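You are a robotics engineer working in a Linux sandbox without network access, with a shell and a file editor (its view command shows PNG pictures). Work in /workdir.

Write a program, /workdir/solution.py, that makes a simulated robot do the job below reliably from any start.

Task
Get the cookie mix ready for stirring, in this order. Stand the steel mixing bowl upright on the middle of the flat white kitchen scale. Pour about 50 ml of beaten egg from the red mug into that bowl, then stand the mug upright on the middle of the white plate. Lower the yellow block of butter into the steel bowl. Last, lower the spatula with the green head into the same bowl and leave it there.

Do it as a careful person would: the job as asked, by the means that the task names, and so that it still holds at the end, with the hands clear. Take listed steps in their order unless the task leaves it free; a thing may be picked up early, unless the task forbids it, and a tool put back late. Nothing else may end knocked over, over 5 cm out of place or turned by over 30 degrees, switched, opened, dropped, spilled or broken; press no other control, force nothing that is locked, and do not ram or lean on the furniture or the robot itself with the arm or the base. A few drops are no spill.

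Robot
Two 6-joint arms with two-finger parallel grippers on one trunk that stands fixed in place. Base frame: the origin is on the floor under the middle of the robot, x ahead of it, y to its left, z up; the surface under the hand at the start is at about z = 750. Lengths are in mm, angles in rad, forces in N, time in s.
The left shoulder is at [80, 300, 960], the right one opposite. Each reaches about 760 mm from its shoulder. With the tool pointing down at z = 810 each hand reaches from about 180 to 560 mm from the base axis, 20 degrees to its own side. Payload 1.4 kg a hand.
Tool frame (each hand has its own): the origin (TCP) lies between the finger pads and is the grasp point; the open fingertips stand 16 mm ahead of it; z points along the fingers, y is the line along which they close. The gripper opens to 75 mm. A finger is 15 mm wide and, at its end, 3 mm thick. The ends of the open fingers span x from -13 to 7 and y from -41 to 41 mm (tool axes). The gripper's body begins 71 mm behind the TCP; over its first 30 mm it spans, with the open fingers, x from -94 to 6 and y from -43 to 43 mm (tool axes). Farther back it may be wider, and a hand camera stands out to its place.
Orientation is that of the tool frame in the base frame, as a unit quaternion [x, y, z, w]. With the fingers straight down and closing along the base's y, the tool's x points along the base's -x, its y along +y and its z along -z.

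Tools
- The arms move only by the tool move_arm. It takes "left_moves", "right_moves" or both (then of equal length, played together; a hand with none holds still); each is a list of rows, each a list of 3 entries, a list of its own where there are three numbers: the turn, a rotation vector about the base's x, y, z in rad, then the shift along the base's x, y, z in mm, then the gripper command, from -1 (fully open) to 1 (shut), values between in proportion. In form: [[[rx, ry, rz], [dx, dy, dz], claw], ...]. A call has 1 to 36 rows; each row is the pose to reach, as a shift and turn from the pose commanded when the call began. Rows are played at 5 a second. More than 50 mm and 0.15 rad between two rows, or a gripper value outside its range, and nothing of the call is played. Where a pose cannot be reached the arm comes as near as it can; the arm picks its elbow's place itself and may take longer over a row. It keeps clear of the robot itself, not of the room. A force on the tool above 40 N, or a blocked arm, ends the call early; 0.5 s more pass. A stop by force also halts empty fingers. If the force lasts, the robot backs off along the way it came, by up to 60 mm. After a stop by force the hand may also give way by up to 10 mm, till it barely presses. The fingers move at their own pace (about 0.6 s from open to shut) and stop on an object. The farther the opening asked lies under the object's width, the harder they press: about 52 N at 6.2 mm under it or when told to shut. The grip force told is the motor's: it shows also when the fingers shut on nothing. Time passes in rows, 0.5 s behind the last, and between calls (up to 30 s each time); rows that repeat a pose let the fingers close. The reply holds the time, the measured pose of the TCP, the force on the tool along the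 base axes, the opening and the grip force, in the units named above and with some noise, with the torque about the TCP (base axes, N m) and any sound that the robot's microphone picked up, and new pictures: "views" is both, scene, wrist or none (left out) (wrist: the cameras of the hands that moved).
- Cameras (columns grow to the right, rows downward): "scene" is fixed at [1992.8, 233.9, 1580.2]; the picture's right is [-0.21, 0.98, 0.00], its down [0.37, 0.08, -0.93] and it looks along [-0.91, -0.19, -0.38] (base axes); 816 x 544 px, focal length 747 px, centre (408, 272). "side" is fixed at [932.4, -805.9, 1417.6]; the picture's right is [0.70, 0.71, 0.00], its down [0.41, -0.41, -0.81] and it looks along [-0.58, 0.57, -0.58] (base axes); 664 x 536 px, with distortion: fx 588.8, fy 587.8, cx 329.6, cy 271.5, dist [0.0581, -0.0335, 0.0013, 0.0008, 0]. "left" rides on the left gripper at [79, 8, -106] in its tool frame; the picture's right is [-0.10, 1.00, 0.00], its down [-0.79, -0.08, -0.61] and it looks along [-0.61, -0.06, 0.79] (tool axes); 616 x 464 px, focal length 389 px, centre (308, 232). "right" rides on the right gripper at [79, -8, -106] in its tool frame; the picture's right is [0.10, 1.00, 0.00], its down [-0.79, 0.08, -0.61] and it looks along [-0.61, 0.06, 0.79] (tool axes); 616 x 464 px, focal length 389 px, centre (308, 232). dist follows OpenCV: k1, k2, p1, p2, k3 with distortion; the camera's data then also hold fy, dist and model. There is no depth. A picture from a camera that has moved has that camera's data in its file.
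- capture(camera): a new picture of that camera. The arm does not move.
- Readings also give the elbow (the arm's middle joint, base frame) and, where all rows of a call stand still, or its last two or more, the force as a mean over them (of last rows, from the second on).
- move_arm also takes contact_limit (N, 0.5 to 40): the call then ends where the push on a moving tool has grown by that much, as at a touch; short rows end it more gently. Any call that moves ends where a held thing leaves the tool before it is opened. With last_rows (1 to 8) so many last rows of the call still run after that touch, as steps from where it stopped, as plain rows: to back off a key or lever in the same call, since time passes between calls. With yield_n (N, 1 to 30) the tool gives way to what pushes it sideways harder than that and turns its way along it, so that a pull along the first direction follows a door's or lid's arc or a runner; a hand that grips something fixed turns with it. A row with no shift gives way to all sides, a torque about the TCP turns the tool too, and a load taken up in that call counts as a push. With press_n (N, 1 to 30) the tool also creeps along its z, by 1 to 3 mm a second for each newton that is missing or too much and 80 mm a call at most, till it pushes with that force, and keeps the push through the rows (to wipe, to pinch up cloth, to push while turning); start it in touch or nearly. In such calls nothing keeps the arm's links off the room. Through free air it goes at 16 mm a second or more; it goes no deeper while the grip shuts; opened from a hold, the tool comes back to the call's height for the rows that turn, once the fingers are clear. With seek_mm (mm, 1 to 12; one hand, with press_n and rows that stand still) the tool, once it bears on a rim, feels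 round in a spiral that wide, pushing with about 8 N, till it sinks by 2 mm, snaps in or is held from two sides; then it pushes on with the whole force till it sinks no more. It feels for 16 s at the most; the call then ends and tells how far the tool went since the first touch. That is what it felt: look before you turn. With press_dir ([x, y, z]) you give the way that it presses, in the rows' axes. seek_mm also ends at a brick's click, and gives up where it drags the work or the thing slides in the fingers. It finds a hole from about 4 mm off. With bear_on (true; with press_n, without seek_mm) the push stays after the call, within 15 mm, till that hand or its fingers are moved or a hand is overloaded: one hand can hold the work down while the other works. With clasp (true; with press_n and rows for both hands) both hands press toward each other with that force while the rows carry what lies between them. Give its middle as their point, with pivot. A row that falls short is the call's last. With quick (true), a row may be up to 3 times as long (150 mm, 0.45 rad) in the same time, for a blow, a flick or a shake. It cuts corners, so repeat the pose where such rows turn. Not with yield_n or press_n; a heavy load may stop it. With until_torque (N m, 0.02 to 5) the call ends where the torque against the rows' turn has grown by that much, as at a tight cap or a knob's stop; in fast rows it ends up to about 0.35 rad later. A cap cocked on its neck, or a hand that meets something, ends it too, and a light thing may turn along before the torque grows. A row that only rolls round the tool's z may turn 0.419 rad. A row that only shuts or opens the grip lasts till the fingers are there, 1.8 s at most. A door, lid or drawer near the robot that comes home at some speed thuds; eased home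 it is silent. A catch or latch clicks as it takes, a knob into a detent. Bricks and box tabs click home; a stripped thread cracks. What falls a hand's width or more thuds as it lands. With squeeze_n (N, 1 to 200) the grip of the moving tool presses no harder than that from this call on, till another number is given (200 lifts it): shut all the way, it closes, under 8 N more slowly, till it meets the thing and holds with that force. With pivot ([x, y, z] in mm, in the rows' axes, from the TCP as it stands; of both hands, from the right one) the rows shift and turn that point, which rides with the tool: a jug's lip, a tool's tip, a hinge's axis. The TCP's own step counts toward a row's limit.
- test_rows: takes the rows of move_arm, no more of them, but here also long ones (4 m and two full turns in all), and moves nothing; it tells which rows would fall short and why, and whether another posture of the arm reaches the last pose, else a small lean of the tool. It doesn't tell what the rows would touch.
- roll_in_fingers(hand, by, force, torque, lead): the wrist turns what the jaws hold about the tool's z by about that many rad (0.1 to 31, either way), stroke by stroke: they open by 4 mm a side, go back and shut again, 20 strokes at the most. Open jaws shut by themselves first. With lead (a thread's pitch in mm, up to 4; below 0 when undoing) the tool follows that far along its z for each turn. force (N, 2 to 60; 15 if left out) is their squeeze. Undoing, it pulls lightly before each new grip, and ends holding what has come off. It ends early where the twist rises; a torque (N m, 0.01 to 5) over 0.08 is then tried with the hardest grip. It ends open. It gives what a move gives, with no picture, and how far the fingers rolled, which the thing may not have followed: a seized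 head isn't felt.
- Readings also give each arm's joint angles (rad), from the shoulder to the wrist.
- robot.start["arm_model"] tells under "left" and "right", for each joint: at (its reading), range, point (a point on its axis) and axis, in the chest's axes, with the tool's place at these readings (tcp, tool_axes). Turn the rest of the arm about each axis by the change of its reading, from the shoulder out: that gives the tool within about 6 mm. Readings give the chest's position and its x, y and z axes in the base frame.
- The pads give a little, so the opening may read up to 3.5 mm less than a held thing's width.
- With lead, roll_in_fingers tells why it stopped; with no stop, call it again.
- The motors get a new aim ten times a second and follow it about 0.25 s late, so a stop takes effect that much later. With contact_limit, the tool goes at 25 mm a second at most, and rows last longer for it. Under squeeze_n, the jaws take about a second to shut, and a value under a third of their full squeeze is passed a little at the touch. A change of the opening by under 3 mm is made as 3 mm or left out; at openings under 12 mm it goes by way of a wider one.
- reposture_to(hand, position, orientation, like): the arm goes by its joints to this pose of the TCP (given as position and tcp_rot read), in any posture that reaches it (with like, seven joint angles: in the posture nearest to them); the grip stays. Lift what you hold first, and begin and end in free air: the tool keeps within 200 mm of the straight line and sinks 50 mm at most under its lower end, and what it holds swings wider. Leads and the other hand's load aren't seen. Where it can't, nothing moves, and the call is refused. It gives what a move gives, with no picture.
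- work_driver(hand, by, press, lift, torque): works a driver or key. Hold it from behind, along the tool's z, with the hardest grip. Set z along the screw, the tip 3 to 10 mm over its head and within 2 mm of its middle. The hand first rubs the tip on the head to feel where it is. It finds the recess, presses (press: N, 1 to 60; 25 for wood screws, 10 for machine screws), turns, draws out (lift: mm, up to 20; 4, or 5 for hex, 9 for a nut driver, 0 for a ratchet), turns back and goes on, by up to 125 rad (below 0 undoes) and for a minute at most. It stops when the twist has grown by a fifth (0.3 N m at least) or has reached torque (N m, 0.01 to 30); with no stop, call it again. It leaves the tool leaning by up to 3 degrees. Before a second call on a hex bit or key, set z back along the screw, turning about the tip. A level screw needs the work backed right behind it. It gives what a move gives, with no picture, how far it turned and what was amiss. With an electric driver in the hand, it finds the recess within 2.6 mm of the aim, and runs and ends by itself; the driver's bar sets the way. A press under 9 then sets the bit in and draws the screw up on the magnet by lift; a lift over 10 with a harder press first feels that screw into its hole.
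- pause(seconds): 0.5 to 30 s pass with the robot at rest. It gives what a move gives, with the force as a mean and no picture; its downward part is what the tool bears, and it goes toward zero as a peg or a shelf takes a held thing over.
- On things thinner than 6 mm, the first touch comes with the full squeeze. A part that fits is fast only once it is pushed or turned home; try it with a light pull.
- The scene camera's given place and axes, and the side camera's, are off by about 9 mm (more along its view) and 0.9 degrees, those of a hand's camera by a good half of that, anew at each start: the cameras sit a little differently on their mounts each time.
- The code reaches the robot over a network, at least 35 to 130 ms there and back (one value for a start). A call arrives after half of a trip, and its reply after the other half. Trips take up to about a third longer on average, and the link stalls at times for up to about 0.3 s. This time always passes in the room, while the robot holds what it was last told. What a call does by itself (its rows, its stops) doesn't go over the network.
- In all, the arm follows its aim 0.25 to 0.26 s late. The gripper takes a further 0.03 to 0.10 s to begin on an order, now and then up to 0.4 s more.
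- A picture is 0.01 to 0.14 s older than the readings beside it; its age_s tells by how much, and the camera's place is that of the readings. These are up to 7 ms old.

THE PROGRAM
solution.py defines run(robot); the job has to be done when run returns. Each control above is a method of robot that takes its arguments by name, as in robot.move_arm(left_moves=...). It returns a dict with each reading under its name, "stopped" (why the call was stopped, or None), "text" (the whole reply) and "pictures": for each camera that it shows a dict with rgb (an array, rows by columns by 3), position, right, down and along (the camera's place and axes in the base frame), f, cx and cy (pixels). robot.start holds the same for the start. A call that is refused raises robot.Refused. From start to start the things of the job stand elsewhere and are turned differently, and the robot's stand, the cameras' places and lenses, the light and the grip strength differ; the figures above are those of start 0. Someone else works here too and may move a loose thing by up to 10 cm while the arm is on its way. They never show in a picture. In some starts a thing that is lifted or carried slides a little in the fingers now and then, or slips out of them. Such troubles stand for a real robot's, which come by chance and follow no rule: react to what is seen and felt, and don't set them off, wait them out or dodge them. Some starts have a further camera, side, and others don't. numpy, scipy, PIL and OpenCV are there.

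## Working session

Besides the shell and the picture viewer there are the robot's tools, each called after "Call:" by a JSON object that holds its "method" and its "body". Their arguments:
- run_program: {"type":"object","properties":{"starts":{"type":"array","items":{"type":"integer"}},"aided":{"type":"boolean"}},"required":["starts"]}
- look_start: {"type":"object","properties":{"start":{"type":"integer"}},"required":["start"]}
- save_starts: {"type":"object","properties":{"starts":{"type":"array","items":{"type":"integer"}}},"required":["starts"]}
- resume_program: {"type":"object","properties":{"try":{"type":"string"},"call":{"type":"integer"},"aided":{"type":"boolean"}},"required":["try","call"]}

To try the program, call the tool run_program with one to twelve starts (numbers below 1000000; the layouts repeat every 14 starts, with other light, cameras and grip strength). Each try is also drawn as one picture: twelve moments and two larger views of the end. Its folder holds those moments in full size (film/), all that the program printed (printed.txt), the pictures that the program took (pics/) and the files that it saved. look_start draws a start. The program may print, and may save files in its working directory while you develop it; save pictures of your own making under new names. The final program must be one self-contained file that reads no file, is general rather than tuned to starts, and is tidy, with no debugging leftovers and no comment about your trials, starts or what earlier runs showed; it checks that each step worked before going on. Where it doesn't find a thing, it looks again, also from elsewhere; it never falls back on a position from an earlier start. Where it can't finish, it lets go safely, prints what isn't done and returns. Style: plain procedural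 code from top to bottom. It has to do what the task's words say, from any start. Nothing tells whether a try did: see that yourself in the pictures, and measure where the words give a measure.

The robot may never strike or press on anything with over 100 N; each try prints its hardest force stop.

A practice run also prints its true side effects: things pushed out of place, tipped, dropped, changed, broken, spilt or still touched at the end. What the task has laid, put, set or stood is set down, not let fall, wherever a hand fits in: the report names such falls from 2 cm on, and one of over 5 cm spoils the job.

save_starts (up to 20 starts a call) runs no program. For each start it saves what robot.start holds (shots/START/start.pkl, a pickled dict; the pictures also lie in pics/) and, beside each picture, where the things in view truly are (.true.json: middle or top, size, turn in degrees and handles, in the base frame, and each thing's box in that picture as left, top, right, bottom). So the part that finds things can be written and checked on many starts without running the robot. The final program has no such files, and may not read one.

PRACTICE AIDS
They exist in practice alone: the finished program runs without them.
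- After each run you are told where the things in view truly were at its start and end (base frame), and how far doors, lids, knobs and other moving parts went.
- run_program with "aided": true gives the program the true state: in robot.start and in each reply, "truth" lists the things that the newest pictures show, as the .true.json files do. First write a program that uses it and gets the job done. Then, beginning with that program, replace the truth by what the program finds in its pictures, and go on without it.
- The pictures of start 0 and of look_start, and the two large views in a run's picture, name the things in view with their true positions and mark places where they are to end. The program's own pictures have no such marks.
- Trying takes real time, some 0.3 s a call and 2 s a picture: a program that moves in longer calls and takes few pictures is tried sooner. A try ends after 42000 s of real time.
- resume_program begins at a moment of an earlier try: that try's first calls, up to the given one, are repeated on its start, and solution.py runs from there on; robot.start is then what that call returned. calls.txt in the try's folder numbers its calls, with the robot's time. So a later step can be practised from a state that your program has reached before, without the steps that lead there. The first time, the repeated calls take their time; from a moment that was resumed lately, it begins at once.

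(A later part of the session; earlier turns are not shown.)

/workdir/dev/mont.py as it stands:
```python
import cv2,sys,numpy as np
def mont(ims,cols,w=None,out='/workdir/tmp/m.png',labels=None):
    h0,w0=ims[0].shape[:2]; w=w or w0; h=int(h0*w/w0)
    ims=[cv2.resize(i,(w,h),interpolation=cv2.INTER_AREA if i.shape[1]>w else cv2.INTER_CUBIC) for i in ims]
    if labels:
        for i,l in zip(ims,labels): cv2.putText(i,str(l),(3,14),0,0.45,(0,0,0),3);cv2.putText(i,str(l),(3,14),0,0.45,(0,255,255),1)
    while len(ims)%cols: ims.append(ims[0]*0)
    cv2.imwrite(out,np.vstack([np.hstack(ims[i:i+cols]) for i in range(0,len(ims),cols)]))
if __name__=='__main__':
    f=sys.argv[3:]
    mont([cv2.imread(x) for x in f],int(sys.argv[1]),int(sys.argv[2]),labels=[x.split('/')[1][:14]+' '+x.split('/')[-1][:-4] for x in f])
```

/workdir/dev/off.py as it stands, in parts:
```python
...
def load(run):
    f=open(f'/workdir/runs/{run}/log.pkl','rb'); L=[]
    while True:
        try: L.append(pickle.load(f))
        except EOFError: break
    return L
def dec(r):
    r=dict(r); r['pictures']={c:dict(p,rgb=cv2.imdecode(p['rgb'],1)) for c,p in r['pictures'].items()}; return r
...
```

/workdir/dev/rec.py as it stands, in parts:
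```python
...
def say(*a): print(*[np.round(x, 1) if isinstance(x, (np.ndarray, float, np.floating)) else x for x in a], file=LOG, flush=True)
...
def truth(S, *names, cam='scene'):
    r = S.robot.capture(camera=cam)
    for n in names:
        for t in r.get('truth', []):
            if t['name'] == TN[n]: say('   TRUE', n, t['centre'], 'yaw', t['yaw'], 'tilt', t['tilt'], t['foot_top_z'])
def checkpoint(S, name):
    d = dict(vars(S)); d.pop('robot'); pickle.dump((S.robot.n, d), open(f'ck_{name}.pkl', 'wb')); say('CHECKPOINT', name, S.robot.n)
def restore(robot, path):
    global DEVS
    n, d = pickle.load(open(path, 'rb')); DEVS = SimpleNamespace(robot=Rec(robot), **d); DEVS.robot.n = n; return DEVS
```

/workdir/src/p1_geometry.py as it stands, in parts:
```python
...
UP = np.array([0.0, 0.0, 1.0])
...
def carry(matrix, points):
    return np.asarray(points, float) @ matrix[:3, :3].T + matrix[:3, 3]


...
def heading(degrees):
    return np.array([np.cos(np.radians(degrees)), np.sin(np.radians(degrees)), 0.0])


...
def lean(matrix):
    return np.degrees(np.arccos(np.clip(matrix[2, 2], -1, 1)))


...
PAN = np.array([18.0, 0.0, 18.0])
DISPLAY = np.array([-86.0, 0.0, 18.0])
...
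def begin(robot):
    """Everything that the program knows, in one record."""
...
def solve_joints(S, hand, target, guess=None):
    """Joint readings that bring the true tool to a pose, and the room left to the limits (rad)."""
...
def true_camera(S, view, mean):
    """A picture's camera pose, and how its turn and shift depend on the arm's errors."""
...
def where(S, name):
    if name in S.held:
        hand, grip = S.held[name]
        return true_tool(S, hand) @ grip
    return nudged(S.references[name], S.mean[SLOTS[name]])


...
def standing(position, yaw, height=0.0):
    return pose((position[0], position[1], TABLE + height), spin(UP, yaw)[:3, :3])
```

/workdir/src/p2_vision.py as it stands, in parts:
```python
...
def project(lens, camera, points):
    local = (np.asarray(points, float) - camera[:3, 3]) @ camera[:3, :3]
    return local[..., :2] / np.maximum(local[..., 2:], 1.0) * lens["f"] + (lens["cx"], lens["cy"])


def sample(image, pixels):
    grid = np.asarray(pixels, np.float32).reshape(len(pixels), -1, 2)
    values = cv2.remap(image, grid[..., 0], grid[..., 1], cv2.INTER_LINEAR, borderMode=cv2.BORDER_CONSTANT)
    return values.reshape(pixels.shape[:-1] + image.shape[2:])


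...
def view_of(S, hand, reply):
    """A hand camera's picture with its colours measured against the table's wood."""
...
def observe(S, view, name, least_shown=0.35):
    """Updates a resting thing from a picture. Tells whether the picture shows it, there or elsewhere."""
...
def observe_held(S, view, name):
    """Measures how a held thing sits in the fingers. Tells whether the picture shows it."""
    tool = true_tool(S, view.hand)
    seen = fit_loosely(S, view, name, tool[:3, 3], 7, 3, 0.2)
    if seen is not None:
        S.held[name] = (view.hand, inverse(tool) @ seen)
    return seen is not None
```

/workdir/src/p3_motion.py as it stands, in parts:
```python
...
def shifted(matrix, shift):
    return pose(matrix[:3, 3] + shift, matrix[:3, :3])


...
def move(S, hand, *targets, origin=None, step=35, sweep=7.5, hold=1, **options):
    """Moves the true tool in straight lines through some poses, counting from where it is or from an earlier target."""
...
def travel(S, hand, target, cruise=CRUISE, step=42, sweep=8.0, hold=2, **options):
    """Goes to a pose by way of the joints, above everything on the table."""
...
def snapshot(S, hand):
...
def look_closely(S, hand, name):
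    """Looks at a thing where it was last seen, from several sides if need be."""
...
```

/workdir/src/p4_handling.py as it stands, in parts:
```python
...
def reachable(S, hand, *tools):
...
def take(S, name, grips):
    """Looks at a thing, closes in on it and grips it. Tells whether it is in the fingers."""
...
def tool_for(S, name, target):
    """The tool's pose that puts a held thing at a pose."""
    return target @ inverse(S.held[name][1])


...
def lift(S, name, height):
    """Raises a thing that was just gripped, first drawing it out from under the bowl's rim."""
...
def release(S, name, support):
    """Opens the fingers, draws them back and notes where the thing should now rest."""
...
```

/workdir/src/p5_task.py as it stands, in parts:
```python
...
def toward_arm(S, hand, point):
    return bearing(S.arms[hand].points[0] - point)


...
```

```bash
cd /workdir && cat src/p3_motion.py
```

```text
# ---------------------------------------------------------------- moving

CRUISE = 930.0
STIFFNESS = np.array([80.0, 80.0, 80.0, 10.0, 10.0, 10.0])
OPEN, SHUT = -1.0, 1.0
PARKED = {"left": tool_down((300, 420, 990), 10), "right": tool_down((300, -420, 990), -10)}

# Points in the tool frame of a shut finger's edges, and of the gripper's body, the wrist, the camera and its stalk.
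FINGER_EDGES = np.array([(x, 3 + 3 * part, 16 - 87 * part) for part in np.linspace(0, 0.8, 5) for x in (7, -13 - 81 * part)])
HAND = np.array([(x, y, z) for x in (6, -19, -44, -69, -94) for y in (-45, -22, 0, 22, 45) for z in (-71, -100)]
                + [point for z in (-130, -170) for point in ring(38, z, -44, count=8)]
                + [(x, y, z) for x in (72, 104) for y in (-20, 20) for z in (-100, -132)] + [(30, 0, -112), (55, 0, -112)], float)


def claw_for(width):
    return 1 - 2 * width / 75


def hand_points(width):
    return np.vstack([finger_points(FINGER_EDGES, side, width) for side in (-1, 1)] + [HAND])


def box_distance(points, low, high):
    beyond = np.maximum(np.subtract(low, points), np.subtract(points, high))
    return np.linalg.norm(np.maximum(beyond, 0), axis=1) + np.minimum(beyond.max(axis=1), 0)


def bowl_wall(heights):
    return np.interp(heights, [0, 10, 25, 50, 75, 92, 95, 101], [58, 76, 91, 103, 109, 111, 117, 117])


def clearance(S, points, ignore=()):
    """The least distance of some points from the robot's shelf and the known things."""
    distances = [box_distance(points, (-100, -400, 840), (150, 400, 925))]
    for name in set(S.references) - set(S.held) - set(ignore):
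        local = carry(inverse(where(S, name)), points)
        rounded = np.c_[np.linalg.norm(local[:, :2], axis=1), 0 * local[:, 1], local[:, 2]]
        if name == "bowl":
            rounded[:, 0] -= bowl_wall(local[:, 2])
            distances.append(box_distance(rounded, (-500, -500, 0), (0, 500, BOWL_HEIGHT)))
        elif name == "mug":
            distances.append(box_distance(rounded, (-500, -500, 0), (MUG_RADIUS, 500, MUG_HEIGHT)))
            distances.append(box_distance(local, (0, -8, 20), (77, 8, 86)))
        elif name == "plate":
            distances.append(box_distance(rounded, (-500, -500, 0), (100, 500, 22)))
        elif name == "spatula":
            distances.append(box_distance(local, (SPATULA_END, -11, 0), (0, 11, 13)))
            distances.append(box_distance(local, (-54, -27, 0), (SPATULA_TIP, 27, 11)))
        else:
            corners = OUTLINES[name][0][0]
            distances.append(box_distance(local, (*corners.min(axis=0)[:2], 0), corners.max(axis=0)))
    return np.min(distances)


def shifted(matrix, shift):
    return pose(matrix[:3, 3] + shift, matrix[:3, :3])


def between(a, b, part):
    return pose(a[:3, 3] + part * (b[:3, 3] - a[:3, 3]), turn(part * turn_vector(b @ inverse(a))) @ a[:3, :3])


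def play(S, hand, origin, poses, hold=1, **options):
    """Leads a hand's command as from one pose through the others. Returns why it was stopped, or None."""
    arm = S.arms[hand]
    for part in np.array_split(np.arange(len(poses)), 1 + len(poses) // 21):
        rows = [[turn_vector(poses[i] @ inverse(origin)).tolist(), (poses[i][:3, 3] - origin[:3, 3]).tolist(), arm.claw] for i in part]
        S.reply = S.robot.move_arm(**{hand + "_moves": rows + rows[-1:] * hold * int(part[-1] == len(poses) - 1)}, **options)
        arm.command, origin = nudged(arm.command, np.r_[rows[-1][0], rows[-1][1]]), poses[part[-1]]
        if S.reply["stopped"]:
            arm.command = read_tool(S.reply, hand)
            break
    return S.reply["stopped"]


def aim(arm, joints, load):
    """The command at which the soft joints come to some readings under a load (newtons, point in the tool frame)."""
    tool, links = forward(arm, joints)
    if load is None:
        return tool
    torques = [np.cross(carry(tool, load[1]) - point, -UP * load[0]) @ axis / 1000 for point, axis, _ in links]
    return forward(arm, joints - np.divide(torques, STIFFNESS))[0]


def paced(poses, step, sweep):
    """Rows along a line of poses, at most step mm and sweep degrees apart, gentler at both ends."""
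    effort = [max(np.linalg.norm(b[:3, 3] - a[:3, 3]) / step, np.degrees(np.linalg.norm(turn_vector(b @ inverse(a)))) / sweep, 1e-6)
              for a, b in zip(poses, poses[1:])]
    marks = np.r_[0, np.cumsum(effort)]
    count = int(np.ceil(marks[-1])) + 2 * (marks[-1] > 1)
    pace = np.minimum(np.minimum(np.arange(count) + 1, count - np.arange(count)) / 3, 1)
    places = np.interp(np.cumsum(pace) / pace.sum() * marks[-1], marks, np.arange(len(poses)))
    return [between(poses[min(int(p), len(poses) - 2)], poses[min(int(p), len(poses) - 2) + 1], p - min(int(p), len(poses) - 2))
            for p in places]


def move(S, hand, *targets, origin=None, step=35, sweep=7.5, hold=1, **options):
    """Moves the true tool in straight lines through some poses, counting from where it is or from an earlier target."""
    arm, joints = S.arms[hand], read_joints(S.reply, hand)
    poses = [aim(arm, joints if origin is None else solve_joints(S, hand, origin, joints)[0], arm.borne)]
    for target in targets:
        joints = solve_joints(S, hand, target, joints)[0]
        poses.append(aim(arm, joints, arm.load))
    arm.borne = arm.load
    return play(S, hand, poses[0], paced(poses, step, sweep), hold, **options)


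def settle(S, hand, target, within=2.0, degrees=1.0, tries=3):
    """Takes out what the soft joints have left of a move."""
    for _ in range(tries):
        tool = true_tool(S, hand)
        if np.linalg.norm(tool[:3, 3] - target[:3, 3]) < within and np.linalg.norm(turn_vector(tool @ inverse(target))) < np.radians(degrees):
            return
        move(S, hand, between(tool, target, 0.8))


def travel(S, hand, target, cruise=CRUISE, step=42, sweep=8.0, hold=2, **options):
    """Goes to a pose by way of the joints, above everything on the table."""
    arm, tool = S.arms[hand], true_tool(S, hand)
    S.cover[SLOTS[hand], SLOTS[hand]] += arm.drift
    over = [shifted(p, UP * max(cruise - p[2, 3], 0)) for p in (tool, target)]
    first = solve_joints(S, hand, over[0], read_joints(S.reply, hand))[0]
    last = solve_joints(S, hand, over[1])[0]
    poses = [aim(arm, read_joints(S.reply, hand), arm.borne)]
    for part in np.linspace(0, 1, 13):
        way = aim(arm, first + part * (last - first), arm.load)
        poses.append(shifted(way, UP * max(cruise - 15 - way[2, 3], 0)))
    poses.append(aim(arm, solve_joints(S, hand, target, last)[0], arm.load))
    arm.borne = arm.load
    return play(S, hand, poses[0], paced(poses, step, sweep), hold, **options)


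def unload(S, hand):
    """Lets the command back to where the tool is, so that the arm does not spring when the fingers open."""
    arm = S.arms[hand]
    arm.load = arm.borne = None
    play(S, hand, arm.command, paced([arm.command, read_tool(S.reply, hand)], 14, 2.5))


def set_claw(S, hand, claw, **options):
    S.arms[hand].claw = claw
    S.reply = S.robot.move_arm(**{hand + "_moves": [[[0, 0, 0], [0, 0, 0], claw]] * 2}, **options)
    return S.reply[hand + "_width"]


# ---------------------------------------------------------------- looking

SWEEP = [(380, 450, 760), (350, 270, 760), (380, 90, 760), (540, 200, 800),
         (260, 150, 760), (260, 400, 760), (500, 400, 780), (380, 600, 760), (520, 20, 800)]
VIEW_DISTANCE = {"scale": 330, "plate": 330, "bowl": 320, "mug": 230, "butter": 280, "spatula": 280}


def snapshot(S, hand):
    reply, arm = S.robot.capture(camera=hand), S.arms[hand]
    if len(arm.stills) < 3 and S.reply[hand + "_width"] > 74:
        arm.stills.append(reply["pictures"][hand]["rgb"])
        if len(arm.stills) == 3:
            fit_mount(S, hand)
    return view_of(S, hand, reply)


def viewpoints(S, hand, point, distance, yaw=None):
    """Tool poses that show a point above the fingertips, the steepest views first."""
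    arm, found = S.arms[hand], []
    ahead = bearing(np.subtract(point, arm.points[0])) if yaw is None else yaw
    ray = arm.mount[:3, :3] @ unit((0, -0.3, 1))
    for swing in (0, -30, 30, -60, 60, -90, 90):
        for tilt in (-10, 0, 10, 20, 30):
            axes = tool_down((0, 0, 0), ahead + swing)[:3, :3] @ spin((0, 1, 0), -tilt)[:3, :3]
            tool = pose(point - axes @ (ray * distance + arm.mount[:3, 3]), axes)
            points = carry(tool, hand_points(75))
            if points[:, 2].min() > 885 and clearance(S, points) > 25:
                found.append((tilt + abs(swing) / 6, swing, tool))
    used = []
    for _, swing, tool in sorted(found, key=lambda entry: entry[0]):
        if swing not in used and solve_joints(S, hand, tool)[1] > 0.1:
            used.append(swing)
            yield tool


def look(S, hand, tool, names):
    """Takes a picture from a pose and updates the things that it shows."""
    travel(S, hand, tool)
    view = snapshot(S, hand)
    return [name for name in names if name not in S.held and observe(S, view, name)]




def sight(S, name):
    """The point of a thing that a camera is aimed at."""
    return where(S, name)[:3, 3] + UP * FACES[name][0]


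def survey(S, hand, wanted=None):
    """Sweeps a hand's half of the table, till the wanted thing is seen if there is one."""
    side = 1 if hand == "left" else -1
    for x, y, z in SWEEP[:None if wanted else 4]:
        for tool in islice(viewpoints(S, hand, np.array([x, side * y, z]), 340), 1):
            if wanted in look(S, hand, tool, THINGS):
                return True
    return False


def look_closely(S, hand, name):
    """Looks at a thing where it was last seen, from several sides if need be."""
    for farther, skip in ((0, 0), (60, 0), (30, 1), (30, 2)):
        for tool in islice(viewpoints(S, hand, sight(S, name), VIEW_DISTANCE[name] + farther), skip, skip + 1):
            if name in look(S, hand, tool, [name]) and (name != "mug" or S.handle_seen):
                return True
    return False


def locate(S, hand, name):
    """Makes sure where a thing is, searching the table for it if it has gone."""
    if name in S.references and look_closely(S, hand, name):
        return
    for searcher in sorted(HANDS, key=lambda other: other != hand):
        if searcher not in [holder for holder, _ in S.held.values()]:
            S.references.pop(name, None)
            if searcher != hand:
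                travel(S, hand, PARKED[hand])
            found = survey(S, searcher, name)
            if searcher != hand:
                travel(S, searcher, PARKED[searcher])
            if found and look_closely(S, hand, name):
                return
    raise GiveUp(f"the {name} was not found")
```

```bash
cd /workdir && cat src/p4_handling.py src/p5_task.py; cat dev/rec.py dev/off.py dev/ov.py dev/build.sh tmp/t21.py
```

```text
# ---------------------------------------------------------------- taking and setting down

# For each thing: the hand, the fingers' opening, how far before the grip the last look is taken, how
# far the fingers reach past its top, the squeeze, the widths that it may read, its weight and its middle.
TAKING = {
    "bowl": SimpleNamespace(hand="left", opening=42, approach=85, depth=32, squeeze=200, widths=(3, 22), weight=9.0, middle=(0, 0, 35)),
    "mug": SimpleNamespace(hand="right", opening=32, approach=85, depth=30, squeeze=200, widths=(1.5, 18), weight=3.5, middle=(3, 0, 40)),
    "butter": SimpleNamespace(hand="left", opening=75, approach=100, depth=30, squeeze=5, widths=(48, 60), weight=2.0, middle=(0, 0, 18)),
    "spatula": SimpleNamespace(hand="left", opening=45, approach=100, depth=14, squeeze=200, widths=(8, 24), weight=0.6, middle=(-55, 0, 6)),
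}


def rim_pinch(azimuth, side, radius, height, inward=0.0, along=0.0):
    """A grip across a round wall, in the thing's frame; side tells which finger is outside."""
    tool = spin((0, 1, 0), inward) @ tool_down((0, 0, 0), -90 * side)
    return spin(UP, azimuth) @ pose((radius, 0, height)) @ tool @ pose((along, 0, 0))


def backed(tool, distance):
    return tool @ pose((0, 0, -distance))


def reachable(S, hand, *tools):
    joints = None
    for tool in tools:
        joints, room = solve_joints(S, hand, tool, joints)
        if room < 0.09:
            return False
    return True


def best_grip(S, name, grips):
    """Of some grips with their costs, the cheapest that the arm reaches, counting nearness to other things."""
    way, thing, rated = TAKING[name], where(S, name), []
    points = hand_points(way.opening)
    for cost, grip in grips:
        room = min(clearance(S, carry(backed(thing @ grip, back), points), [name]) for back in (0, 25, 50, 80))
        if room > 2:
            rated.append((cost + 3 * max(22 - room, 0), grip))
    for _, grip in sorted(rated, key=lambda entry: entry[0]):
        if reachable(S, way.hand, thing @ grip, backed(thing @ grip, way.approach)):
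            return grip
    raise GiveUp(f"the hand does not get at the {name}")


def withdraw(S, hand, distance):
    """Draws the open fingers back along themselves."""
    move(S, hand, backed(true_tool(S, hand), distance), step=20)


def take(S, name, grips):
    """Looks at a thing, closes in on it and grips it. Tells whether it is in the fingers."""
    way, hand = TAKING[name], TAKING[name].hand
    locate(S, hand, name)
    for attempt in range(3):
        seen, grip = where(S, name), best_grip(S, name, grips(S))
        S.arms[hand].claw = OPEN
        travel(S, hand, backed(seen @ grip, way.approach), squeeze_n=200)
        if not observe(S, snapshot(S, hand), name, 0.2):
            locate(S, hand, name)
            if attempt == 0 or gap(seen, where(S, name)) > 8:
                continue
            travel(S, hand, backed(where(S, name) @ grip, way.approach))
        if gap(seen, where(S, name)) < 15 and unit(seen[:3, 0]) @ where(S, name)[:3, 0] > 0.95:
            break
    else:
        return False
    tool = where(S, name) @ grip
    S.arms[hand].claw = claw_for(way.opening)
    stopped = move(S, hand, backed(tool, way.approach - 15), backed(tool, way.depth + 12), step=15)
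    settle(S, hand, backed(tool, way.depth + 12))
    stopped = stopped or move(S, hand, tool, step=8, contact_limit=18)
    if not stopped:
        settle(S, hand, tool, within=2.5, degrees=2, tries=2)
        tool, S.arms[hand].command = true_tool(S, hand), read_tool(S.reply, hand)
        if way.widths[0] < set_claw(S, hand, SHUT, squeeze_n=way.squeeze) < way.widths[1]:
            S.held[name] = (hand, inverse(tool) @ where(S, name))
            return True
        set_claw(S, hand, claw_for(way.opening))
    withdraw(S, hand, way.approach)
    return False


def holding(S, name):
    hand, _ = S.held[name]
    low, high = TAKING[name].widths
    return low < S.reply[hand + "_width"] < high


def tool_for(S, name, target):
    """The tool's pose that puts a held thing at a pose."""
    return target @ inverse(S.held[name][1])


def levelled(matrix):
    """The pose stood upright by the least turn about its origin."""
    axis = np.cross(matrix[:3, 2], UP)
    return pose(matrix[:3, 3], turn(unit(axis) * np.radians(lean(matrix))) @ matrix[:3, :3])


def lift(S, name, height):
    """Raises a thing that was just gripped, first drawing it out from under the bowl's rim."""
    way, (hand, grip), start = TAKING[name], S.held[name], where(S, name)
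    S.arms[hand].load = (way.weight, carry(grip, way.middle))
    tool, away = true_tool(S, hand), np.zeros(3)
    if name != "bowl":
        bowl = where(S, "bowl")[:3, 3]
        points = np.vstack([carry(start, BODIES[name]), carry(tool, hand_points(S.reply[hand + "_width"]))])
        offsets = (points[points[:, 2] < bowl[2] + BOWL_HEIGHT + 10] - bowl) * (1, 1, 0)
        nearest = offsets[np.linalg.norm(offsets, axis=1).argmin()]
        away = unit(nearest) * max(BOWL_RADIUS + 18 - np.linalg.norm(nearest), 0)
    return move(S, hand, shifted(tool, UP * 10 + away * 0.4), shifted(tool, UP * 25 + away), shifted(tool, UP * height + away),
                step=14, sweep=2.5)


def release(S, name, support):
    """Opens the fingers, draws them back and notes where the thing should now rest."""
    hand = S.held[name][0]
    unload(S, hand)
    thing = where(S, name)
    del S.held[name]
    S.supports[name] = support
    assume(S, name, standing(thing[:3, 3], bearing(thing[:3, 0]), support))
    set_claw(S, hand, claw_for(TAKING[name].opening), squeeze_n=200)
    withdraw(S, hand, TAKING[name].approach)
    S.arms[hand].claw = OPEN


# ---------------------------------------------------------------- the bowl

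def toward_arm(S, hand, point):
    return bearing(S.arms[hand].points[0] - point)


def bowl_grips(S):
    bowl = where(S, "bowl")
    home = toward_arm(S, "left", bowl[:3, 3]) - bearing(bowl[:3, 0])
    return [(abs(swing) / 3 + 20 * (side < 0), rim_pinch(home + swing, side, 109, 85, 19))
            for swing, side in product(range(-60, 61, 15), (1, -1))]


def hover(S, name, target):
    """Brings a held thing to a pose, looking how it sits in the fingers. Returns the last view."""
    hand = S.held[name][0]
    for _ in range(3):
        view = snapshot(S, hand)
        observe_held(S, view, name)
        thing = where(S, name)
        if np.linalg.norm(thing[:3, 3] - target[:3, 3]) < 5 and lean(thing) < 2.5:
            break
        move(S, hand, tool_for(S, name, levelled(pose(target[:3, 3], thing[:3, :3]))), step=10, sweep=2.5, hold=2)
    return view


def carry_bowl(S):
    """Carries the gripped bowl low over the scale's edge and sets it down on the pan."""
    start = levelled(where(S, "bowl"))
    start[2, 3] = TABLE + PAN[2] + 16
    lift(S, "bowl", start[2, 3] - where(S, "bowl")[2, 3])
    hover(S, "bowl", start)
    pan = carry(where(S, "scale"), PAN)
    swing = wrapped(toward_arm(S, "left", pan) - toward_arm(S, "left", start[:3, 3]))
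    goal = pose(pan + UP * 16, spin(UP, swing)[:3, :3] @ start[:3, :3])
    move(S, "left", tool_for(S, "bowl", goal), step=16, sweep=3, hold=2)
    view = hover(S, "bowl", goal)
    scale = fit_loosely(S, view, "scale", carry(true_tool(S, "left"), (0, 0, -200)), 1.2, 3, 0.12)
    say('   scale', None if scale is None else carry(scale, PAN) - pan)
    goal = levelled(pose(pan if scale is None else carry(scale, PAN), where(S, "bowl")[:3, :3]))
    settle(S, "left", tool_for(S, "bowl", shifted(goal, UP * 12)), within=3, degrees=1.5)
    truth(S, 'bowl', cam='left')
    move(S, "left", tool_for(S, "bowl", shifted(goal, -UP * 4)), step=6, sweep=2)
    truth(S, 'bowl', cam='left')
    release(S, "bowl", PAN[2])
    truth(S, 'bowl', cam='left')


# ---------------------------------------------------------------- the mug

def mug_grips(S):
    return [(abs(abs(azimuth) - 90) / 3 + 25 * (side > 0), rim_pinch(azimuth, side, 37, 82, along=5))
            for azimuth, side in product([*range(-135, -44, 15), *range(45, 136, 15)], (1, -1))]


def pouring(S, tilt):
    """The tool's pose that holds the mug's lip over the bowl, with the mug tilted toward the arm and clear of the rim."""
    grip, bowl = S.held["mug"][1], where(S, "bowl")[:3, 3]
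    toward, lip = toward_arm(S, "right", bowl), bearing(-inverse(grip)[:3, 3])
    axes = (spin(heading(toward + 90), tilt) @ spin(UP, toward - lip))[:3, :3]
    nearer = np.clip(gap(pose(bowl), pose(S.arms["right"].points[0])) - 490, -35, 35)
    spout = bowl + nearer * heading(toward) + UP * (BOWL_HEIGHT + 18 + MUG_HEIGHT * max(np.cos(np.radians(tilt)), 0))
    return tool_for(S, "mug", pose(spout - axes @ (MUG_RADIUS * heading(lip) + UP * MUG_HEIGHT), axes))


def display_viewpoints(S):
    """Poses of the left hand that show the display past the bowl and out of the pouring hand's way, the sharpest first."""
    arm, scale, bowl = S.arms["left"], where(S, "scale"), where(S, "bowl")
    middle, rises = carry(scale, DISPLAY), np.linspace(10, 105, 9)[:, None, None]
    corners = carry(scale, DISPLAY + [(10, y, 0) for y in (-27, 0, 27)])
    pouring_hand = np.vstack([carry(pouring(S, tilt), hand_points(5)) for tilt in range(30, 101, 14)])
    found = []
    for yaw, pitch, roll, across, up, distance in product(range(-75, 46, 15), (-20, -5, 10, 25), (-20, 0, 20), (-0.4, 0, 0.4),
                                                         (0.42, 0.27), (210, 240, 270, 310)):
        axes = (tool_down((0, 0, 0), yaw) @ spin((0, 1, 0), -pitch) @ spin((1, 0, 0), roll))[:3, :3]
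        local = unit((across, -up, 1))
        ray = axes @ arm.mount[:3, :3] @ local
        lines = carry(inverse(bowl), corners + (middle - ray * distance - corners) * rises / (-ray[2] * distance))
        if ray[2] < -0.4 and (np.linalg.norm(lines[..., :2], axis=2) > bowl_wall(lines[..., 2]) + 4 + 0.12 * rises[..., 0]).all():
            found.append((distance * local[2] ** 1.5 / (-ray[2]) ** 0.5, pose(middle - ray * distance - axes @ arm.mount[:3, 3], axes)))
    used = []
    for _, tool in sorted(found, key=lambda entry: entry[0]):
        points, camera = carry(tool, hand_points(75)), carry(tool, arm.mount[:3, 3])
        if (points[:, 2].min() > TABLE + 60 and all(np.linalg.norm(camera - other) > 60 for other in used) and clearance(S, points) > 22
                and np.linalg.norm(points[:, None] - pouring_hand, axis=2).min() > 70 and reachable(S, "left", tool)):
            used.append(camera)
            yield tool


# ---------------------------------------------------------------- the butter and the spatula

def straddle(x, z, flip, tilt):
    """A grip from above across a thing's width, in its frame; the tilt is about the line of closing."""
    return pose((x, 0, z)) @ spin((0, 1, 0), tilt) @ tool_down((0, 0, 0), flip)


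def butter_grips(S):
    return [(abs(tilt) / 2 + abs(skew) * 1.5 + abs(roll) * 2, straddle(0, 22 + 0.6 * abs(roll), flip + skew, tilt) @ spin((1, 0, 0), roll))
            for flip, skew, tilt, roll in product((0, 180), (0, -12, 12), range(-40, 41, 10), (0, -10, 10))]


def spatula_grips(S):
    return [(abs(tilt) / 2 + abs(x + 80) / 4, straddle(x, 17, flip, tilt))
            for x, flip, tilt in product((-80, -100, -120), (0, 180), range(-30, 31, 10))]




# ---------------- DEV ONLY
import pickle, traceback, sys
LOG = open('out.txt', 'w')
def say(*a): print(*[np.round(x, 1) if isinstance(x, (np.ndarray, float, np.floating)) else x for x in a], file=LOG, flush=True)
TN = {'scale':'kitchen scale','plate':'side plate','bowl':'steel mixing bowl','mug':'mug','butter':'butter','spatula':'silicone spatula'}
class Rec:
    def __init__(s, robot):
        s.robot = robot; s.start = robot.start; s.Refused = robot.Refused; s.n = 0; s.f = open('log.pkl', 'wb'); s.keep('start', {}, robot.start); s.last = robot.start
    def keep(s, name, kw, r):
        d = dict(r); d['pictures'] = {c: dict(p, rgb=cv2.imencode('.png', p['rgb'], [cv2.IMWRITE_PNG_COMPRESSION, 1])[1]) for c, p in r.get('pictures', {}).items()}
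        S = globals().get('DEVS')
        st = None if S is None else dict(mean=S.mean.copy(), cover=S.cover.astype(np.float32), references=dict(S.references), held=dict(S.held), supports=dict(S.supports), wood=dict(S.wood))
        pickle.dump((s.n, name, kw, d, st, [f.name for f in traceback.extract_stack()[:-2]][-6:]), s.f); s.f.flush()
    def __getattr__(s, name):
        def call(**kw):
            r = getattr(s.robot, name)(**kw); s.n += 1; s.keep(name, kw, r); s.last = r
            if name == 'move_arm':
                h = 'left' if 'left_moves' in kw else 'right'
                st = [f.name for f in traceback.extract_stack()[:-1] if f.name not in ('play', 'call', 'run', '<module>')][-3:]
                say(f'  #{s.n}', '/'.join(st), h[0], len(kw[h + '_moves']), 't', r['time_s'], r[h + '_position'], 'F', r[h + '_contact_force'], 'w', r[h + '_width'], r[h + '_grasp_force'], r['stopped'] or '', *[f'{k}={v}' for k, v in r.items() if 'sound' in k or 'heard' in k or 'short' in k])
            return r
        return call
_begin = begin
def begin(robot):
    global DEVS
    DEVS = _begin(robot); return DEVS
def truth(S, *names, cam='scene'):
    r = S.robot.capture(camera=cam)
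    for n in names:
        for t in r.get('truth', []):
            if t['name'] == TN[n]: say('   TRUE', n, t['centre'], 'yaw', t['yaw'], 'tilt', t['tilt'], t['foot_top_z'])
def checkpoint(S, name):
    d = dict(vars(S)); d.pop('robot'); pickle.dump((S.robot.n, d), open(f'ck_{name}.pkl', 'wb')); say('CHECKPOINT', name, S.robot.n)
def restore(robot, path):
    global DEVS
    n, d = pickle.load(open(path, 'rb')); DEVS = SimpleNamespace(robot=Rec(robot), **d); DEVS.robot.n = n; return DEVS
import sys,os,pickle,time,glob; sys.path.insert(0,'/workdir/dev')
from mont import mont
exec(open('/workdir/src/p1_geometry.py').read()+open('/workdir/src/p2_vision.py').read())
np.set_printoptions(precision=2,suppress=True,linewidth=180)
TN={'scale':'kitchen scale','plate':'side plate','bowl':'steel mixing bowl','mug':'mug','butter':'butter','spatula':'silicone spatula'}
def truepose(tr,name):
    for t in tr:
        if t['name']==TN[name]:
            yaw=t['yaw']+(90 if name=='scale' else 0); c=np.array(t['centre'],float)+heading(yaw)*{'mug':-19,'spatula':82}.get(name,0)
            return standing(c,yaw)
def overlay(S,view,names=None,cam=None):
    im=view.lens['rgb'][...,::-1].copy(); im[view.free==0]//=2
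    cam=true_camera(S,view,S.mean)[0] if cam is None else cam
    for n in names or S.references:
        for pts,ch in OUTLINES[n]:
            for u in silhouette(view.lens,cam,where(S,n),pts)[1]:
                if abs(u).max()<2000: cv2.circle(im,(int(u[0]*16),int(u[1]*16)),16,(255,0,255),-1,cv2.LINE_AA,4)
        if n=='mug':
            for u in project(view.lens,cam,carry(where(S,n),MUG_HANDLE)):
                if abs(u).max()<2000: cv2.circle(im,(int(u[0]),int(u[1])),2,(0,255,0),-1)
    return im
def load(run):
    f=open(f'/workdir/runs/{run}/log.pkl','rb'); L=[]
    while True:
        try: L.append(pickle.load(f))
        except EOFError: break
    return L
def dec(r):
    r=dict(r); r['pictures']={c:dict(p,rgb=cv2.imdecode(p['rgb'],1)) for c,p in r['pictures'].items()}; return r
def replay(run,names=None):
    """runs the filter over a run's pictures; returns S, views, truth"""
    if run.startswith('004'):
        L=pickle.load(open(f'/workdir/runs/{run}/log.pkl','rb')); r0=L[0][1]; seq=[(r,r) for t,r in L[1:]]
    else:
        L=load(run); r0=dec(L[0][3]); seq=[]; last=r0
        for n,name,kw,r,st,stack in L[1:]:
            if name=='move_arm': last=r
            elif name=='capture': seq.append((last,dec(r)))
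    S=begin(SimpleNamespace(start=r0)); V=[]
    for last,r in seq:
        S.reply=last
        for h in r['pictures']:
            if h not in HANDS: continue
            arm=S.arms[h]
            if len(arm.stills)<3:
                arm.stills.append(r['pictures'][h]['rgb'])
                if len(arm.stills)==3: fit_mount(S,h)
            v=view_of(S,h,r); v.seen=[x for x in names or THINGS if observe(S,v,x)]; V.append(v)
    return S,V,r0['truth']
# overlays of a run's hand pictures with the state logged just after each: ov.py run first last [cols width]
exec(open('/workdir/dev/off.py').read())
run,a,b=sys.argv[1],int(sys.argv[2]),int(sys.argv[3]); cols,w=(int(sys.argv[4]),int(sys.argv[5])) if len(sys.argv)>4 else (4,440)
L=load(run); src=L if 'arm_model' in L[0][3] else load(os.environ['BASE'])
S=begin(SimpleNamespace(start=dec(src[0][3]))); ims=[]; lab=[]; S.reply=L[0][3]
for i,(n,name,kw,r,st,stack) in enumerate(L):
    if name!='capture':
        if 'left_width' in r: S.reply=r
        continue
    if not a<=n<=b or 'truth' in stack: continue
    r=dec(r); st=L[min(i+1,len(L)-1)][4]
    for k,v in st.items(): setattr(S,k,v)
    for h in r['pictures']:
        if h in HANDS:
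            S.arms[h].stills=[0]*3; v=view_of(S,h,r); ims.append(overlay(S,v)); lab.append(f'{n} {h} '+'/'.join(stack[-4:-1]))
mont(ims,cols,w,labels=lab)
#!/bin/bash
cd /workdir
if [ -z "$1" ]; then cat src/p*.py > solution.py; else cat src/p*.py dev/rec.py $1 > solution.py; fi
python3 -c "import ast;ast.parse(open('solution.py').read())"
exec(open('/workdir/dev/off.py').read())
run,a=sys.argv[1],int(sys.argv[2]); L=load(run); src=L if 'arm_model' in L[0][3] else load(os.environ['BASE']); S=begin(SimpleNamespace(start=dec(src[0][3]))); ims=[]; lab=[]; oth=[]
for i,(n,name,kw,r,st,stack) in enumerate(L):
    if name!='capture':
        if 'left_width' in r: S.reply=r
        continue
    if n<a: continue
    r=dec(r)
    for k,v in st.items(): setattr(S,k,v)
    for h in r['pictures']:
        if h!='left': oth.append(cv2.resize(r['pictures'][h]['rgb'][...,::-1],(600,460))); continue
        S.arms[h].stills=[0]*3; v=view_of(S,h,r); cam=true_camera(S,v,S.mean)[0]
        ys,xs=np.arange(36,-36,-1/3),np.arange(18,-18,-1/3); Y,X=np.meshgrid(ys,xs)
        ims.append(sample(v.lens['rgb'],project(v.lens,cam,carry(where(S,'scale'),DISPLAY+np.dstack([X,Y,0*X]))))[...,::-1].copy()); lab.append(f"{n} t{r.get('time_s')}")
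mont(ims,8,216,'/workdir/tmp/a.png',labels=lab); A=cv2.imread('/workdir/tmp/a.png')
if oth: mont(oth[-6:],3,576,'/workdir/tmp/b.png'); A=np.vstack([A,cv2.imread('/workdir/tmp/b.png')])
cv2.imwrite('/workdir/tmp/m.png',A)
```

```bash
cd /workdir && cat tmp/body.py; sed -i "s/src=L if 'arm_model' in L\[0\]\[3\] else load(os.environ\['BASE'\])/src=load(os.environ['BASE']) if 'BASE' in os.environ else L/" tmp/t21.py dev/ov.py && BASE=008_start3 python3 tmp/t21.py 009_start3 0 && echo ok; cat runs/009_start3/out.txt | cut -c1-200 | head -40
```

```text
import time
def run(robot):
    S = restore(robot, '/workdir/runs/008_start3/ck_over.pkl')
    def watch(n, dt):
        for k in range(n):
            r = S.robot.capture(camera='left'); say('cap', S.robot.n, r.get('time_s'), [(t['name'][:5], t.get('centre'), t.get('tilt')) for t in r.get('truth', []) if 'bowl' in t['name']]); time.sleep(dt)
    def go(a, b):
        move(S, 'right', *[pouring(S, t) for t in np.linspace(a, b, 4)[1:]], origin=pouring(S, a), sweep=4, hold=0); say('lean', lean(where(S, 'mug')))
    go(30, 60); watch(1, 0)
    go(60, 67); watch(23, 0.35)
    go(67, 55); watch(8, 0.35)
    go(55, 72); watch(16, 0.35)
    go(72, 55); watch(8, 0.35)
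ok
  #77 _run_code/go/move r 11 t 112.1 [436.1, 93.3, 1006.0] F [0.8, -0.9, -3.6] w 7.9 56.9 
lean 59.5
cap 78 None [('steel', [403.0, 57.0, 819.0], 0)]
  #79 _run_code/go/move r 4 t 113.6 [431.3, 88.4, 1000.7] F [3.8, 4.4, -4.0] w 7.9 56.7 
lean 66.5
cap 80 None [('steel', [403.0, 57.0, 819.0], 0)]
cap 81 None [('steel', [403.0, 57.0, 819.0], 0)]
cap 82 None [('steel', [403.0, 57.0, 819.0], 0)]
cap 83 None [('steel', [403.0, 57.0, 819.0], 0)]
cap 84 None [('steel', [403.0, 57.0, 819.0], 0)]
cap 85 None [('steel', [403.0, 57.0, 819.0], 0)]
cap 86 None [('steel', [403.0, 57.0, 819.0], 0)]
cap 87 None [('steel', [403.0, 57.0, 819.0], 0)]
cap 88 None [('steel', [403.0, 57.0, 819.0], 0)]
cap 89 None [('steel', [403.0, 57.0, 819.0], 0)]
cap 90 None [('steel', [403.0, 57.0, 819.0], 0)]
cap 91 None [('steel', [403.0, 57.0, 819.0], 0)]
cap 92 None [('steel', [403.0, 57.0, 819.0], 0)]
cap 93 None [('steel', [403.0, 57.0, 819.0], 0)]
cap 94 None [('steel', [403.0, 57.0, 819.0], 0)]
cap 95 None [('steel', [403.0, 57.0, 819.0], 0)]
cap 96 None [('steel', [403.0, 57.0, 819.0], 0)]
cap 97 None [('steel', [403.0, 57.0, 819.0], 0)]
cap 98 None [('steel', [403.0, 57.0, 819.0], 0)]
cap 99 None [('steel', [403.0, 57.0, 819.0], 0)]
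cap 100 None [('steel', [403.0, 57.0, 819.0], 0)]
cap 101 None [('steel', [403.0, 57.0, 819.0], 0)]
cap 102 None [('steel', [403.0, 57.0, 819.0], 0)]
  #103 _run_code/go/move r 6 t 125.1 [435.2, 95.6, 1017.6] F [-5.5, -7.8, -6.0] w 7.8 57.3 
lean 56.4
cap 104 None [('steel', [403.0, 57.0, 819.0], 0)]
cap 105 None [('steel', [403.0, 57.0, 819.0], 0)]
cap 106 None [('steel', [403.0, 57.0, 819.0], 0)]
cap 107 None [('steel', [403.0, 57.0, 819.0], 0)]
cap 108 None [('steel', [403.0, 57.0, 819.0], 0)]
cap 109 None [('steel', [403.0, 57.0, 819.0], 0)]
cap 110 None [('steel', [403.0, 57.0, 819.0], 0)]
cap 111 None [('steel', [403.0, 57.0, 819.0], 0)]
  #112 _run_code/go/move r 7 t 130.5 [425.2, 81.9, 1003.0] F [1.7, 2.1, -1.2] w 7.8 56.8 
lean 72.3
```

View /workdir/tmp/m.png

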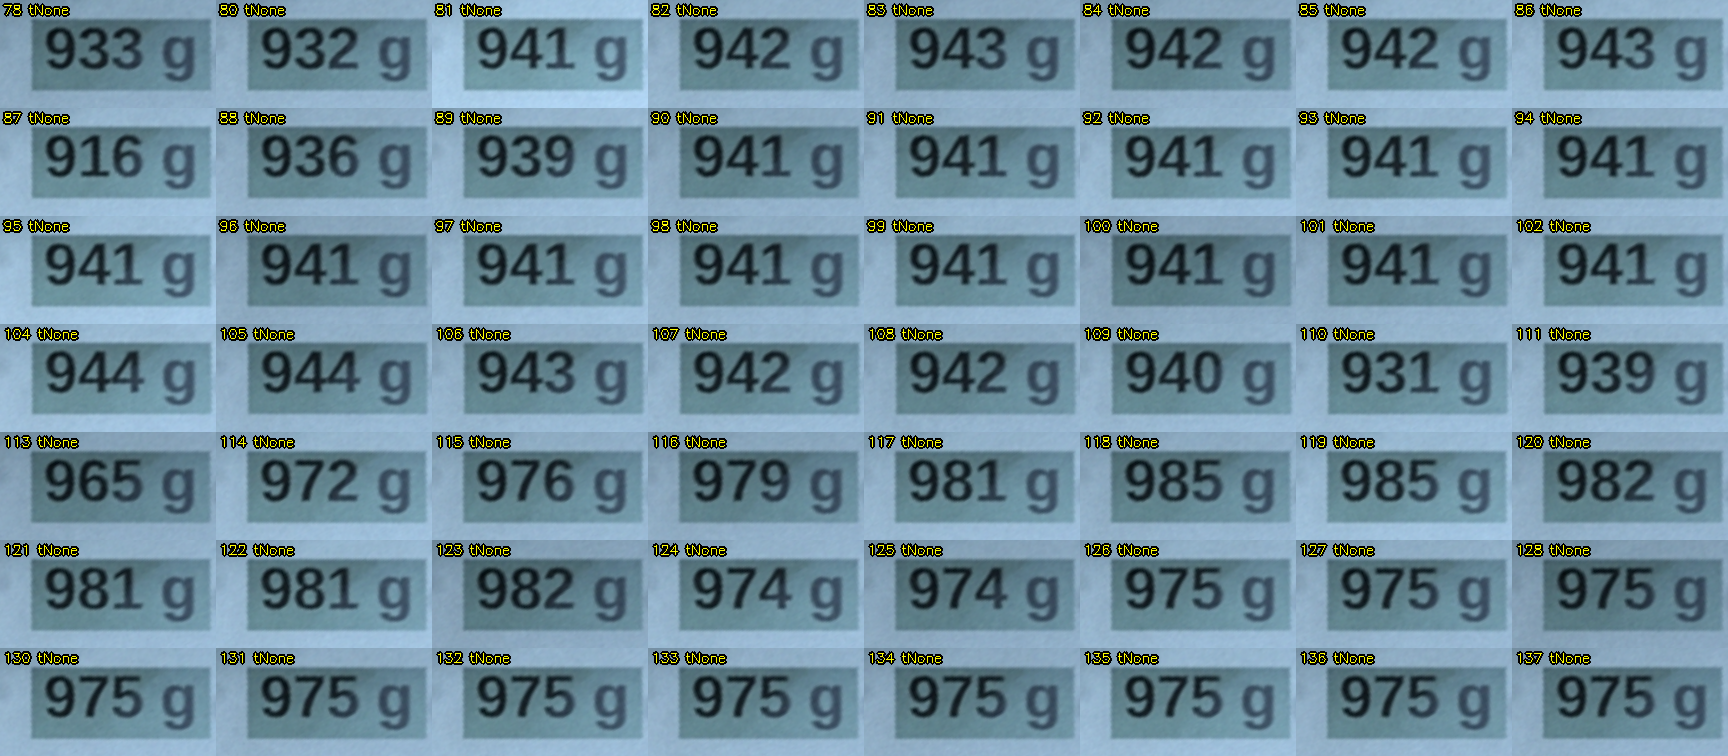

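```bash
cd /workdir && cat > tmp/t22.py <<'EOF'
exec(open('/workdir/dev/off.py').read())
lab8={79:933,81:933,101:938,103:922,105:965,107:978,109:1007,111:1018,115:1043,117:1067,119:1012,121:1017,123:1026,125:1027,127:1027,129:1029}
v9=[933,932,941,942,943,942,942,943,916,936,939]+[941]*13+[944,944,943,942,942,940,931,939,965,972,976,979,981,985,985,982,981,981,982,974,974]+[975]*11
n9=[78]+list(range(80,103))+list(range(104,112))+list(range(113,129))+list(range(130,138))
lab9=dict(zip(n9,v9))
base=load('008_start3'); out=[]
for L,lab in ((base,lab8),(load('009_start3'),lab9)):
    S=begin(SimpleNamespace(start=dec(base[0][3])))
    for i,(n,name,kw,r,st,stack) in enumerate(L):
        if name!='capture':
            if 'left_width' in r: S.reply=r
            continue
        if n not in lab or 'left' not in r['pictures']: continue
        r=dec(r)
        for k,v in st.items(): setattr(S,k,v)
        S.arms['left'].stills=[0]*3; v=view_of(S,'left',r); cam=true_camera(S,v,S.mean)[0]
        ys,xs=np.arange(45,-45.01,-1/4),np.arange(27,-27.01,-1/4); Y,X=np.meshgrid(ys,xs)
        im=sample(v.logs,project(v.lens,cam,carry(where(S,'scale'),DISPLAY+np.dstack([X,Y,0*X]))))
        out.append((lab[n],im))
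pickle.dump(out,open('tmp/digits.pkl','wb'))
for val,im in (out[0],out[8],out[20]):
    g=im[...,0]
    print(val)
    # rectangle edges
    col=g[70:130].mean(0); row=g[:,80:300].mean(1)
    d=np.gradient(col); print(' x',np.argmin(d[:76])/4-45,(290+np.argmax(d[290:]))/4-45)
    d=np.gradient(row); print(' y',np.argmin(d[:66])/4-27,(130+np.argmax(d[130:]))/4-27)
A=np.hstack([np.exp(out[i][1])[...,::-1] for i in (0,8,9,20)]); cv2.imwrite('tmp/m.png',np.clip(A*1.3,0,255).astype(np.uint8))
EOF
python3 tmp/t22.py
```

```text
933
 x -26.25 28.25
 y -11.75 12.0
1043
 x -26.25 28.5
 y -11.75 11.75
943
 x -26.25 28.25
 y -11.75 11.75
```

View /workdir/tmp/m.png

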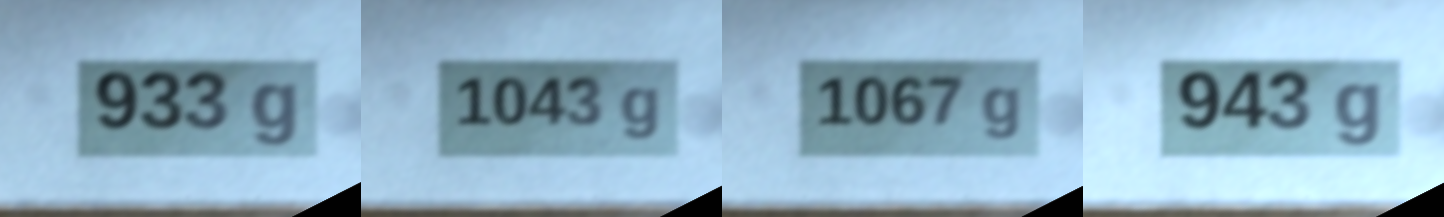

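```bash
cd /workdir && cat > tmp/t23.py <<'EOF'
exec(open('/workdir/dev/off.py').read())
D=pickle.load(open('tmp/digits.pkl','rb'))
inner=np.pad(np.ones((95,238),np.float32),8); k=inner-cv2.erode(inner,np.ones((13,13))); o=cv2.dilate(inner,np.ones((13,13)))-inner; K=k/k.sum()-o/o.sum()
acc={d:[] for d in range(10)}
W=50.8
for val,im in D:
    g=-im[...,0]; _,sc,_,(c,r)=cv2.minMaxLoc(cv2.matchTemplate(g,K,cv2.TM_CCORR)); cx,cy=c+(K.shape[1]-1)/2,r+(K.shape[0]-1)/2
    s=str(val); em=W/(0.556*len(s)+0.889)
    lin=np.exp(im[...,0])
    for i,ch in enumerate(s):
        xs=-W/2+em*(0.556*(i+.5)+0.05/3*np.arange(-16,17)); ys=em*(-0.1+0.05/3*np.arange(-22,23))
        cell=sample(lin,np.dstack(np.meshgrid(cx+4*xs,cy+4*ys))); lo,hi=np.percentile(cell,[4,92]); acc[int(ch)].append((len(s),np.clip((hi-cell)/(hi-lo),0,1)))
print(sc,cx,cy)
T=[np.average([c for n,c in acc[d]],axis=0,weights=[1 if n==3 else .3 for n,c in acc[d]]) for d in range(10)]
T4=[np.mean([c for n,c in acc[d] if n==4] or [0*T[0]],axis=0) for d in range(10)]
cv2.imwrite('tmp/m.png',cv2.resize(255-255*np.vstack([np.hstack(T),np.hstack(T4)]),None,fx=4,fy=4,interpolation=cv2.INTER_NEAREST))
small=[cv2.resize(t.astype(np.float32),(11,15),interpolation=cv2.INTER_AREA) for t in T]
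for r in range(15): print(''.join(''.join(' +#'[int(v>0.45)+int(v>0.68)] for v in t[r]) for t in small).replace(' ','.'))
EOF
python3 tmp/t23.py
```

```text
0.24347901344299316 196.5 109.0
...+##++.......+#+.......+###+......+##++.........+++...+######++....++#++....+######++....+##++......++++....
..######+....+####+....+#######...+######+.......####...########+...#######..+#########..+#######...+######+..
.+##++###+..+#####+....####+###+..###++###+.....+####...###+..+....+###+###+..++++++###..###+.+##+..###++###..
.###...##+..+#+###+....##+...###..##+...##+.....#####...##+........###...++........+##+..##+...###.+##+...##+.
.##+...###.....+##...........##+........##+....##+###...##+........##+.............##+...##+...##+.+##....##+.
+##+...+##.....+##..........+##+.......+##....+##.+##...###+##+...+##+.++.........+##....+##..+##..+##....##+.
+##....+##.....+##..........###......+###.....##..+##...#######+..+#######+.......##+.....+#####+..+##+..+###.
+##....+##.....+##.........###.......###+....+#+..+##...##+..++#+.+###+.+##+.....+##......###+##+...###++####.
+##....+##.....+##.......+###..........+#+..+##...+##..........#+.+##+...+#+.....##+.....##+...+#+...+###+###.
.##+...+#+.....+##......+##+............+#+.###+++###+.........#+..##....+#+....+##.....+##....+##........+#+.
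.##+...+#+......#+......##+.......+.....+#+.+#########+........#+..##....+#+....+##.....+##....+##........##+.
.+#+..+##......+#+.....###.......+##....##+.......+##+..+#....+#+..+#+...+#+....##+......##....+##..++...+##..
..+#++##+....++###+....###+++++...+##++###........+##...+#++++#+....+#+++##.....##+......+##+.+##...+##+###+..
...+###+....++++#++++..###++++++...+#####.........+#+....++++++......++##+......##........++####.....+####+...
..............................................................................................................[ WARN:0@0.440] global loadsave.cpp:1063 imwrite_ Unsupported depth image for selected encoder is fallbacked to CV_8U.
```

```bash
cd /workdir && cat > tmp/body.py <<'EOF'
def run(robot):
    S = restore(robot, '/workdir/runs/008_start3/ck_placed.pkl')
    say('bowl', where(S, 'bowl')[:3, 3], 'butter', where(S, 'butter')[:3, 3])
    ok = take(S, 'butter', butter_grips); say('take', ok)
    truth(S, 'butter', cam='left')
    lift(S, 'butter', 30)
    v = snapshot(S, 'left'); say('held', observe_held(S, v, 'butter'), where(S, 'butter')[:3, 3], lean(where(S, 'butter')))
    truth(S, 'butter', cam='left')
    checkpoint(S, 'butter')
    bowl = where(S, 'bowl')[:3, 3]
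    home = toward_arm(S, 'left', bowl)
    for flip in (90, -90):
        goal = standing(bowl + 36 * heading(home), home + flip, PAN[2] + 51)
        say(flip, solve_joints(S, 'left', tool_for(S, 'butter', goal))[1])
        if reachable(S, 'left', tool_for(S, 'butter', goal), tool_for(S, 'butter', shifted(goal, UP * 75))): break
    travel(S, 'left', tool_for(S, 'butter', shifted(goal, UP * 75)), cruise=930, step=25, sweep=5)
    v = snapshot(S, 'left'); say('held', observe_held(S, v, 'butter'), where(S, 'butter')[:3, 3], lean(where(S, 'butter')))
    say('bowl seen', observe(S, v, 'bowl', 0.2), where(S, 'bowl')[:3, 3])
    truth(S, 'butter', 'bowl', cam='left')
    for z in (30, 15, 5, -5, -12, -20):
        move(S, 'left', tool_for(S, 'butter', shifted(goal, UP * z)), step=8)
        say('z', z, where(S, 'butter')[:3, 3]); truth(S, 'butter', cam='left')
    release(S, 'butter', PAN[2] + 51)
    truth(S, 'butter', cam='left')
    say('seen', look_closely(S, 'left', 'butter'), where(S, 'butter')[:3, 3])
    checkpoint(S, 'butterin')
    ok = take(S, 'spatula', spatula_grips); say('take', ok)
    truth(S, 'spatula', cam='left')
    lift(S, 'spatula', 30)
    v = snapshot(S, 'left'); say('held', observe_held(S, v, 'spatula'), where(S, 'spatula')[:3, 3], lean(where(S, 'spatula')))
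    truth(S, 'spatula', cam='left')
    checkpoint(S, 'spatula')
EOF
dev/build.sh tmp/body.py
```

```text
(no output)
```

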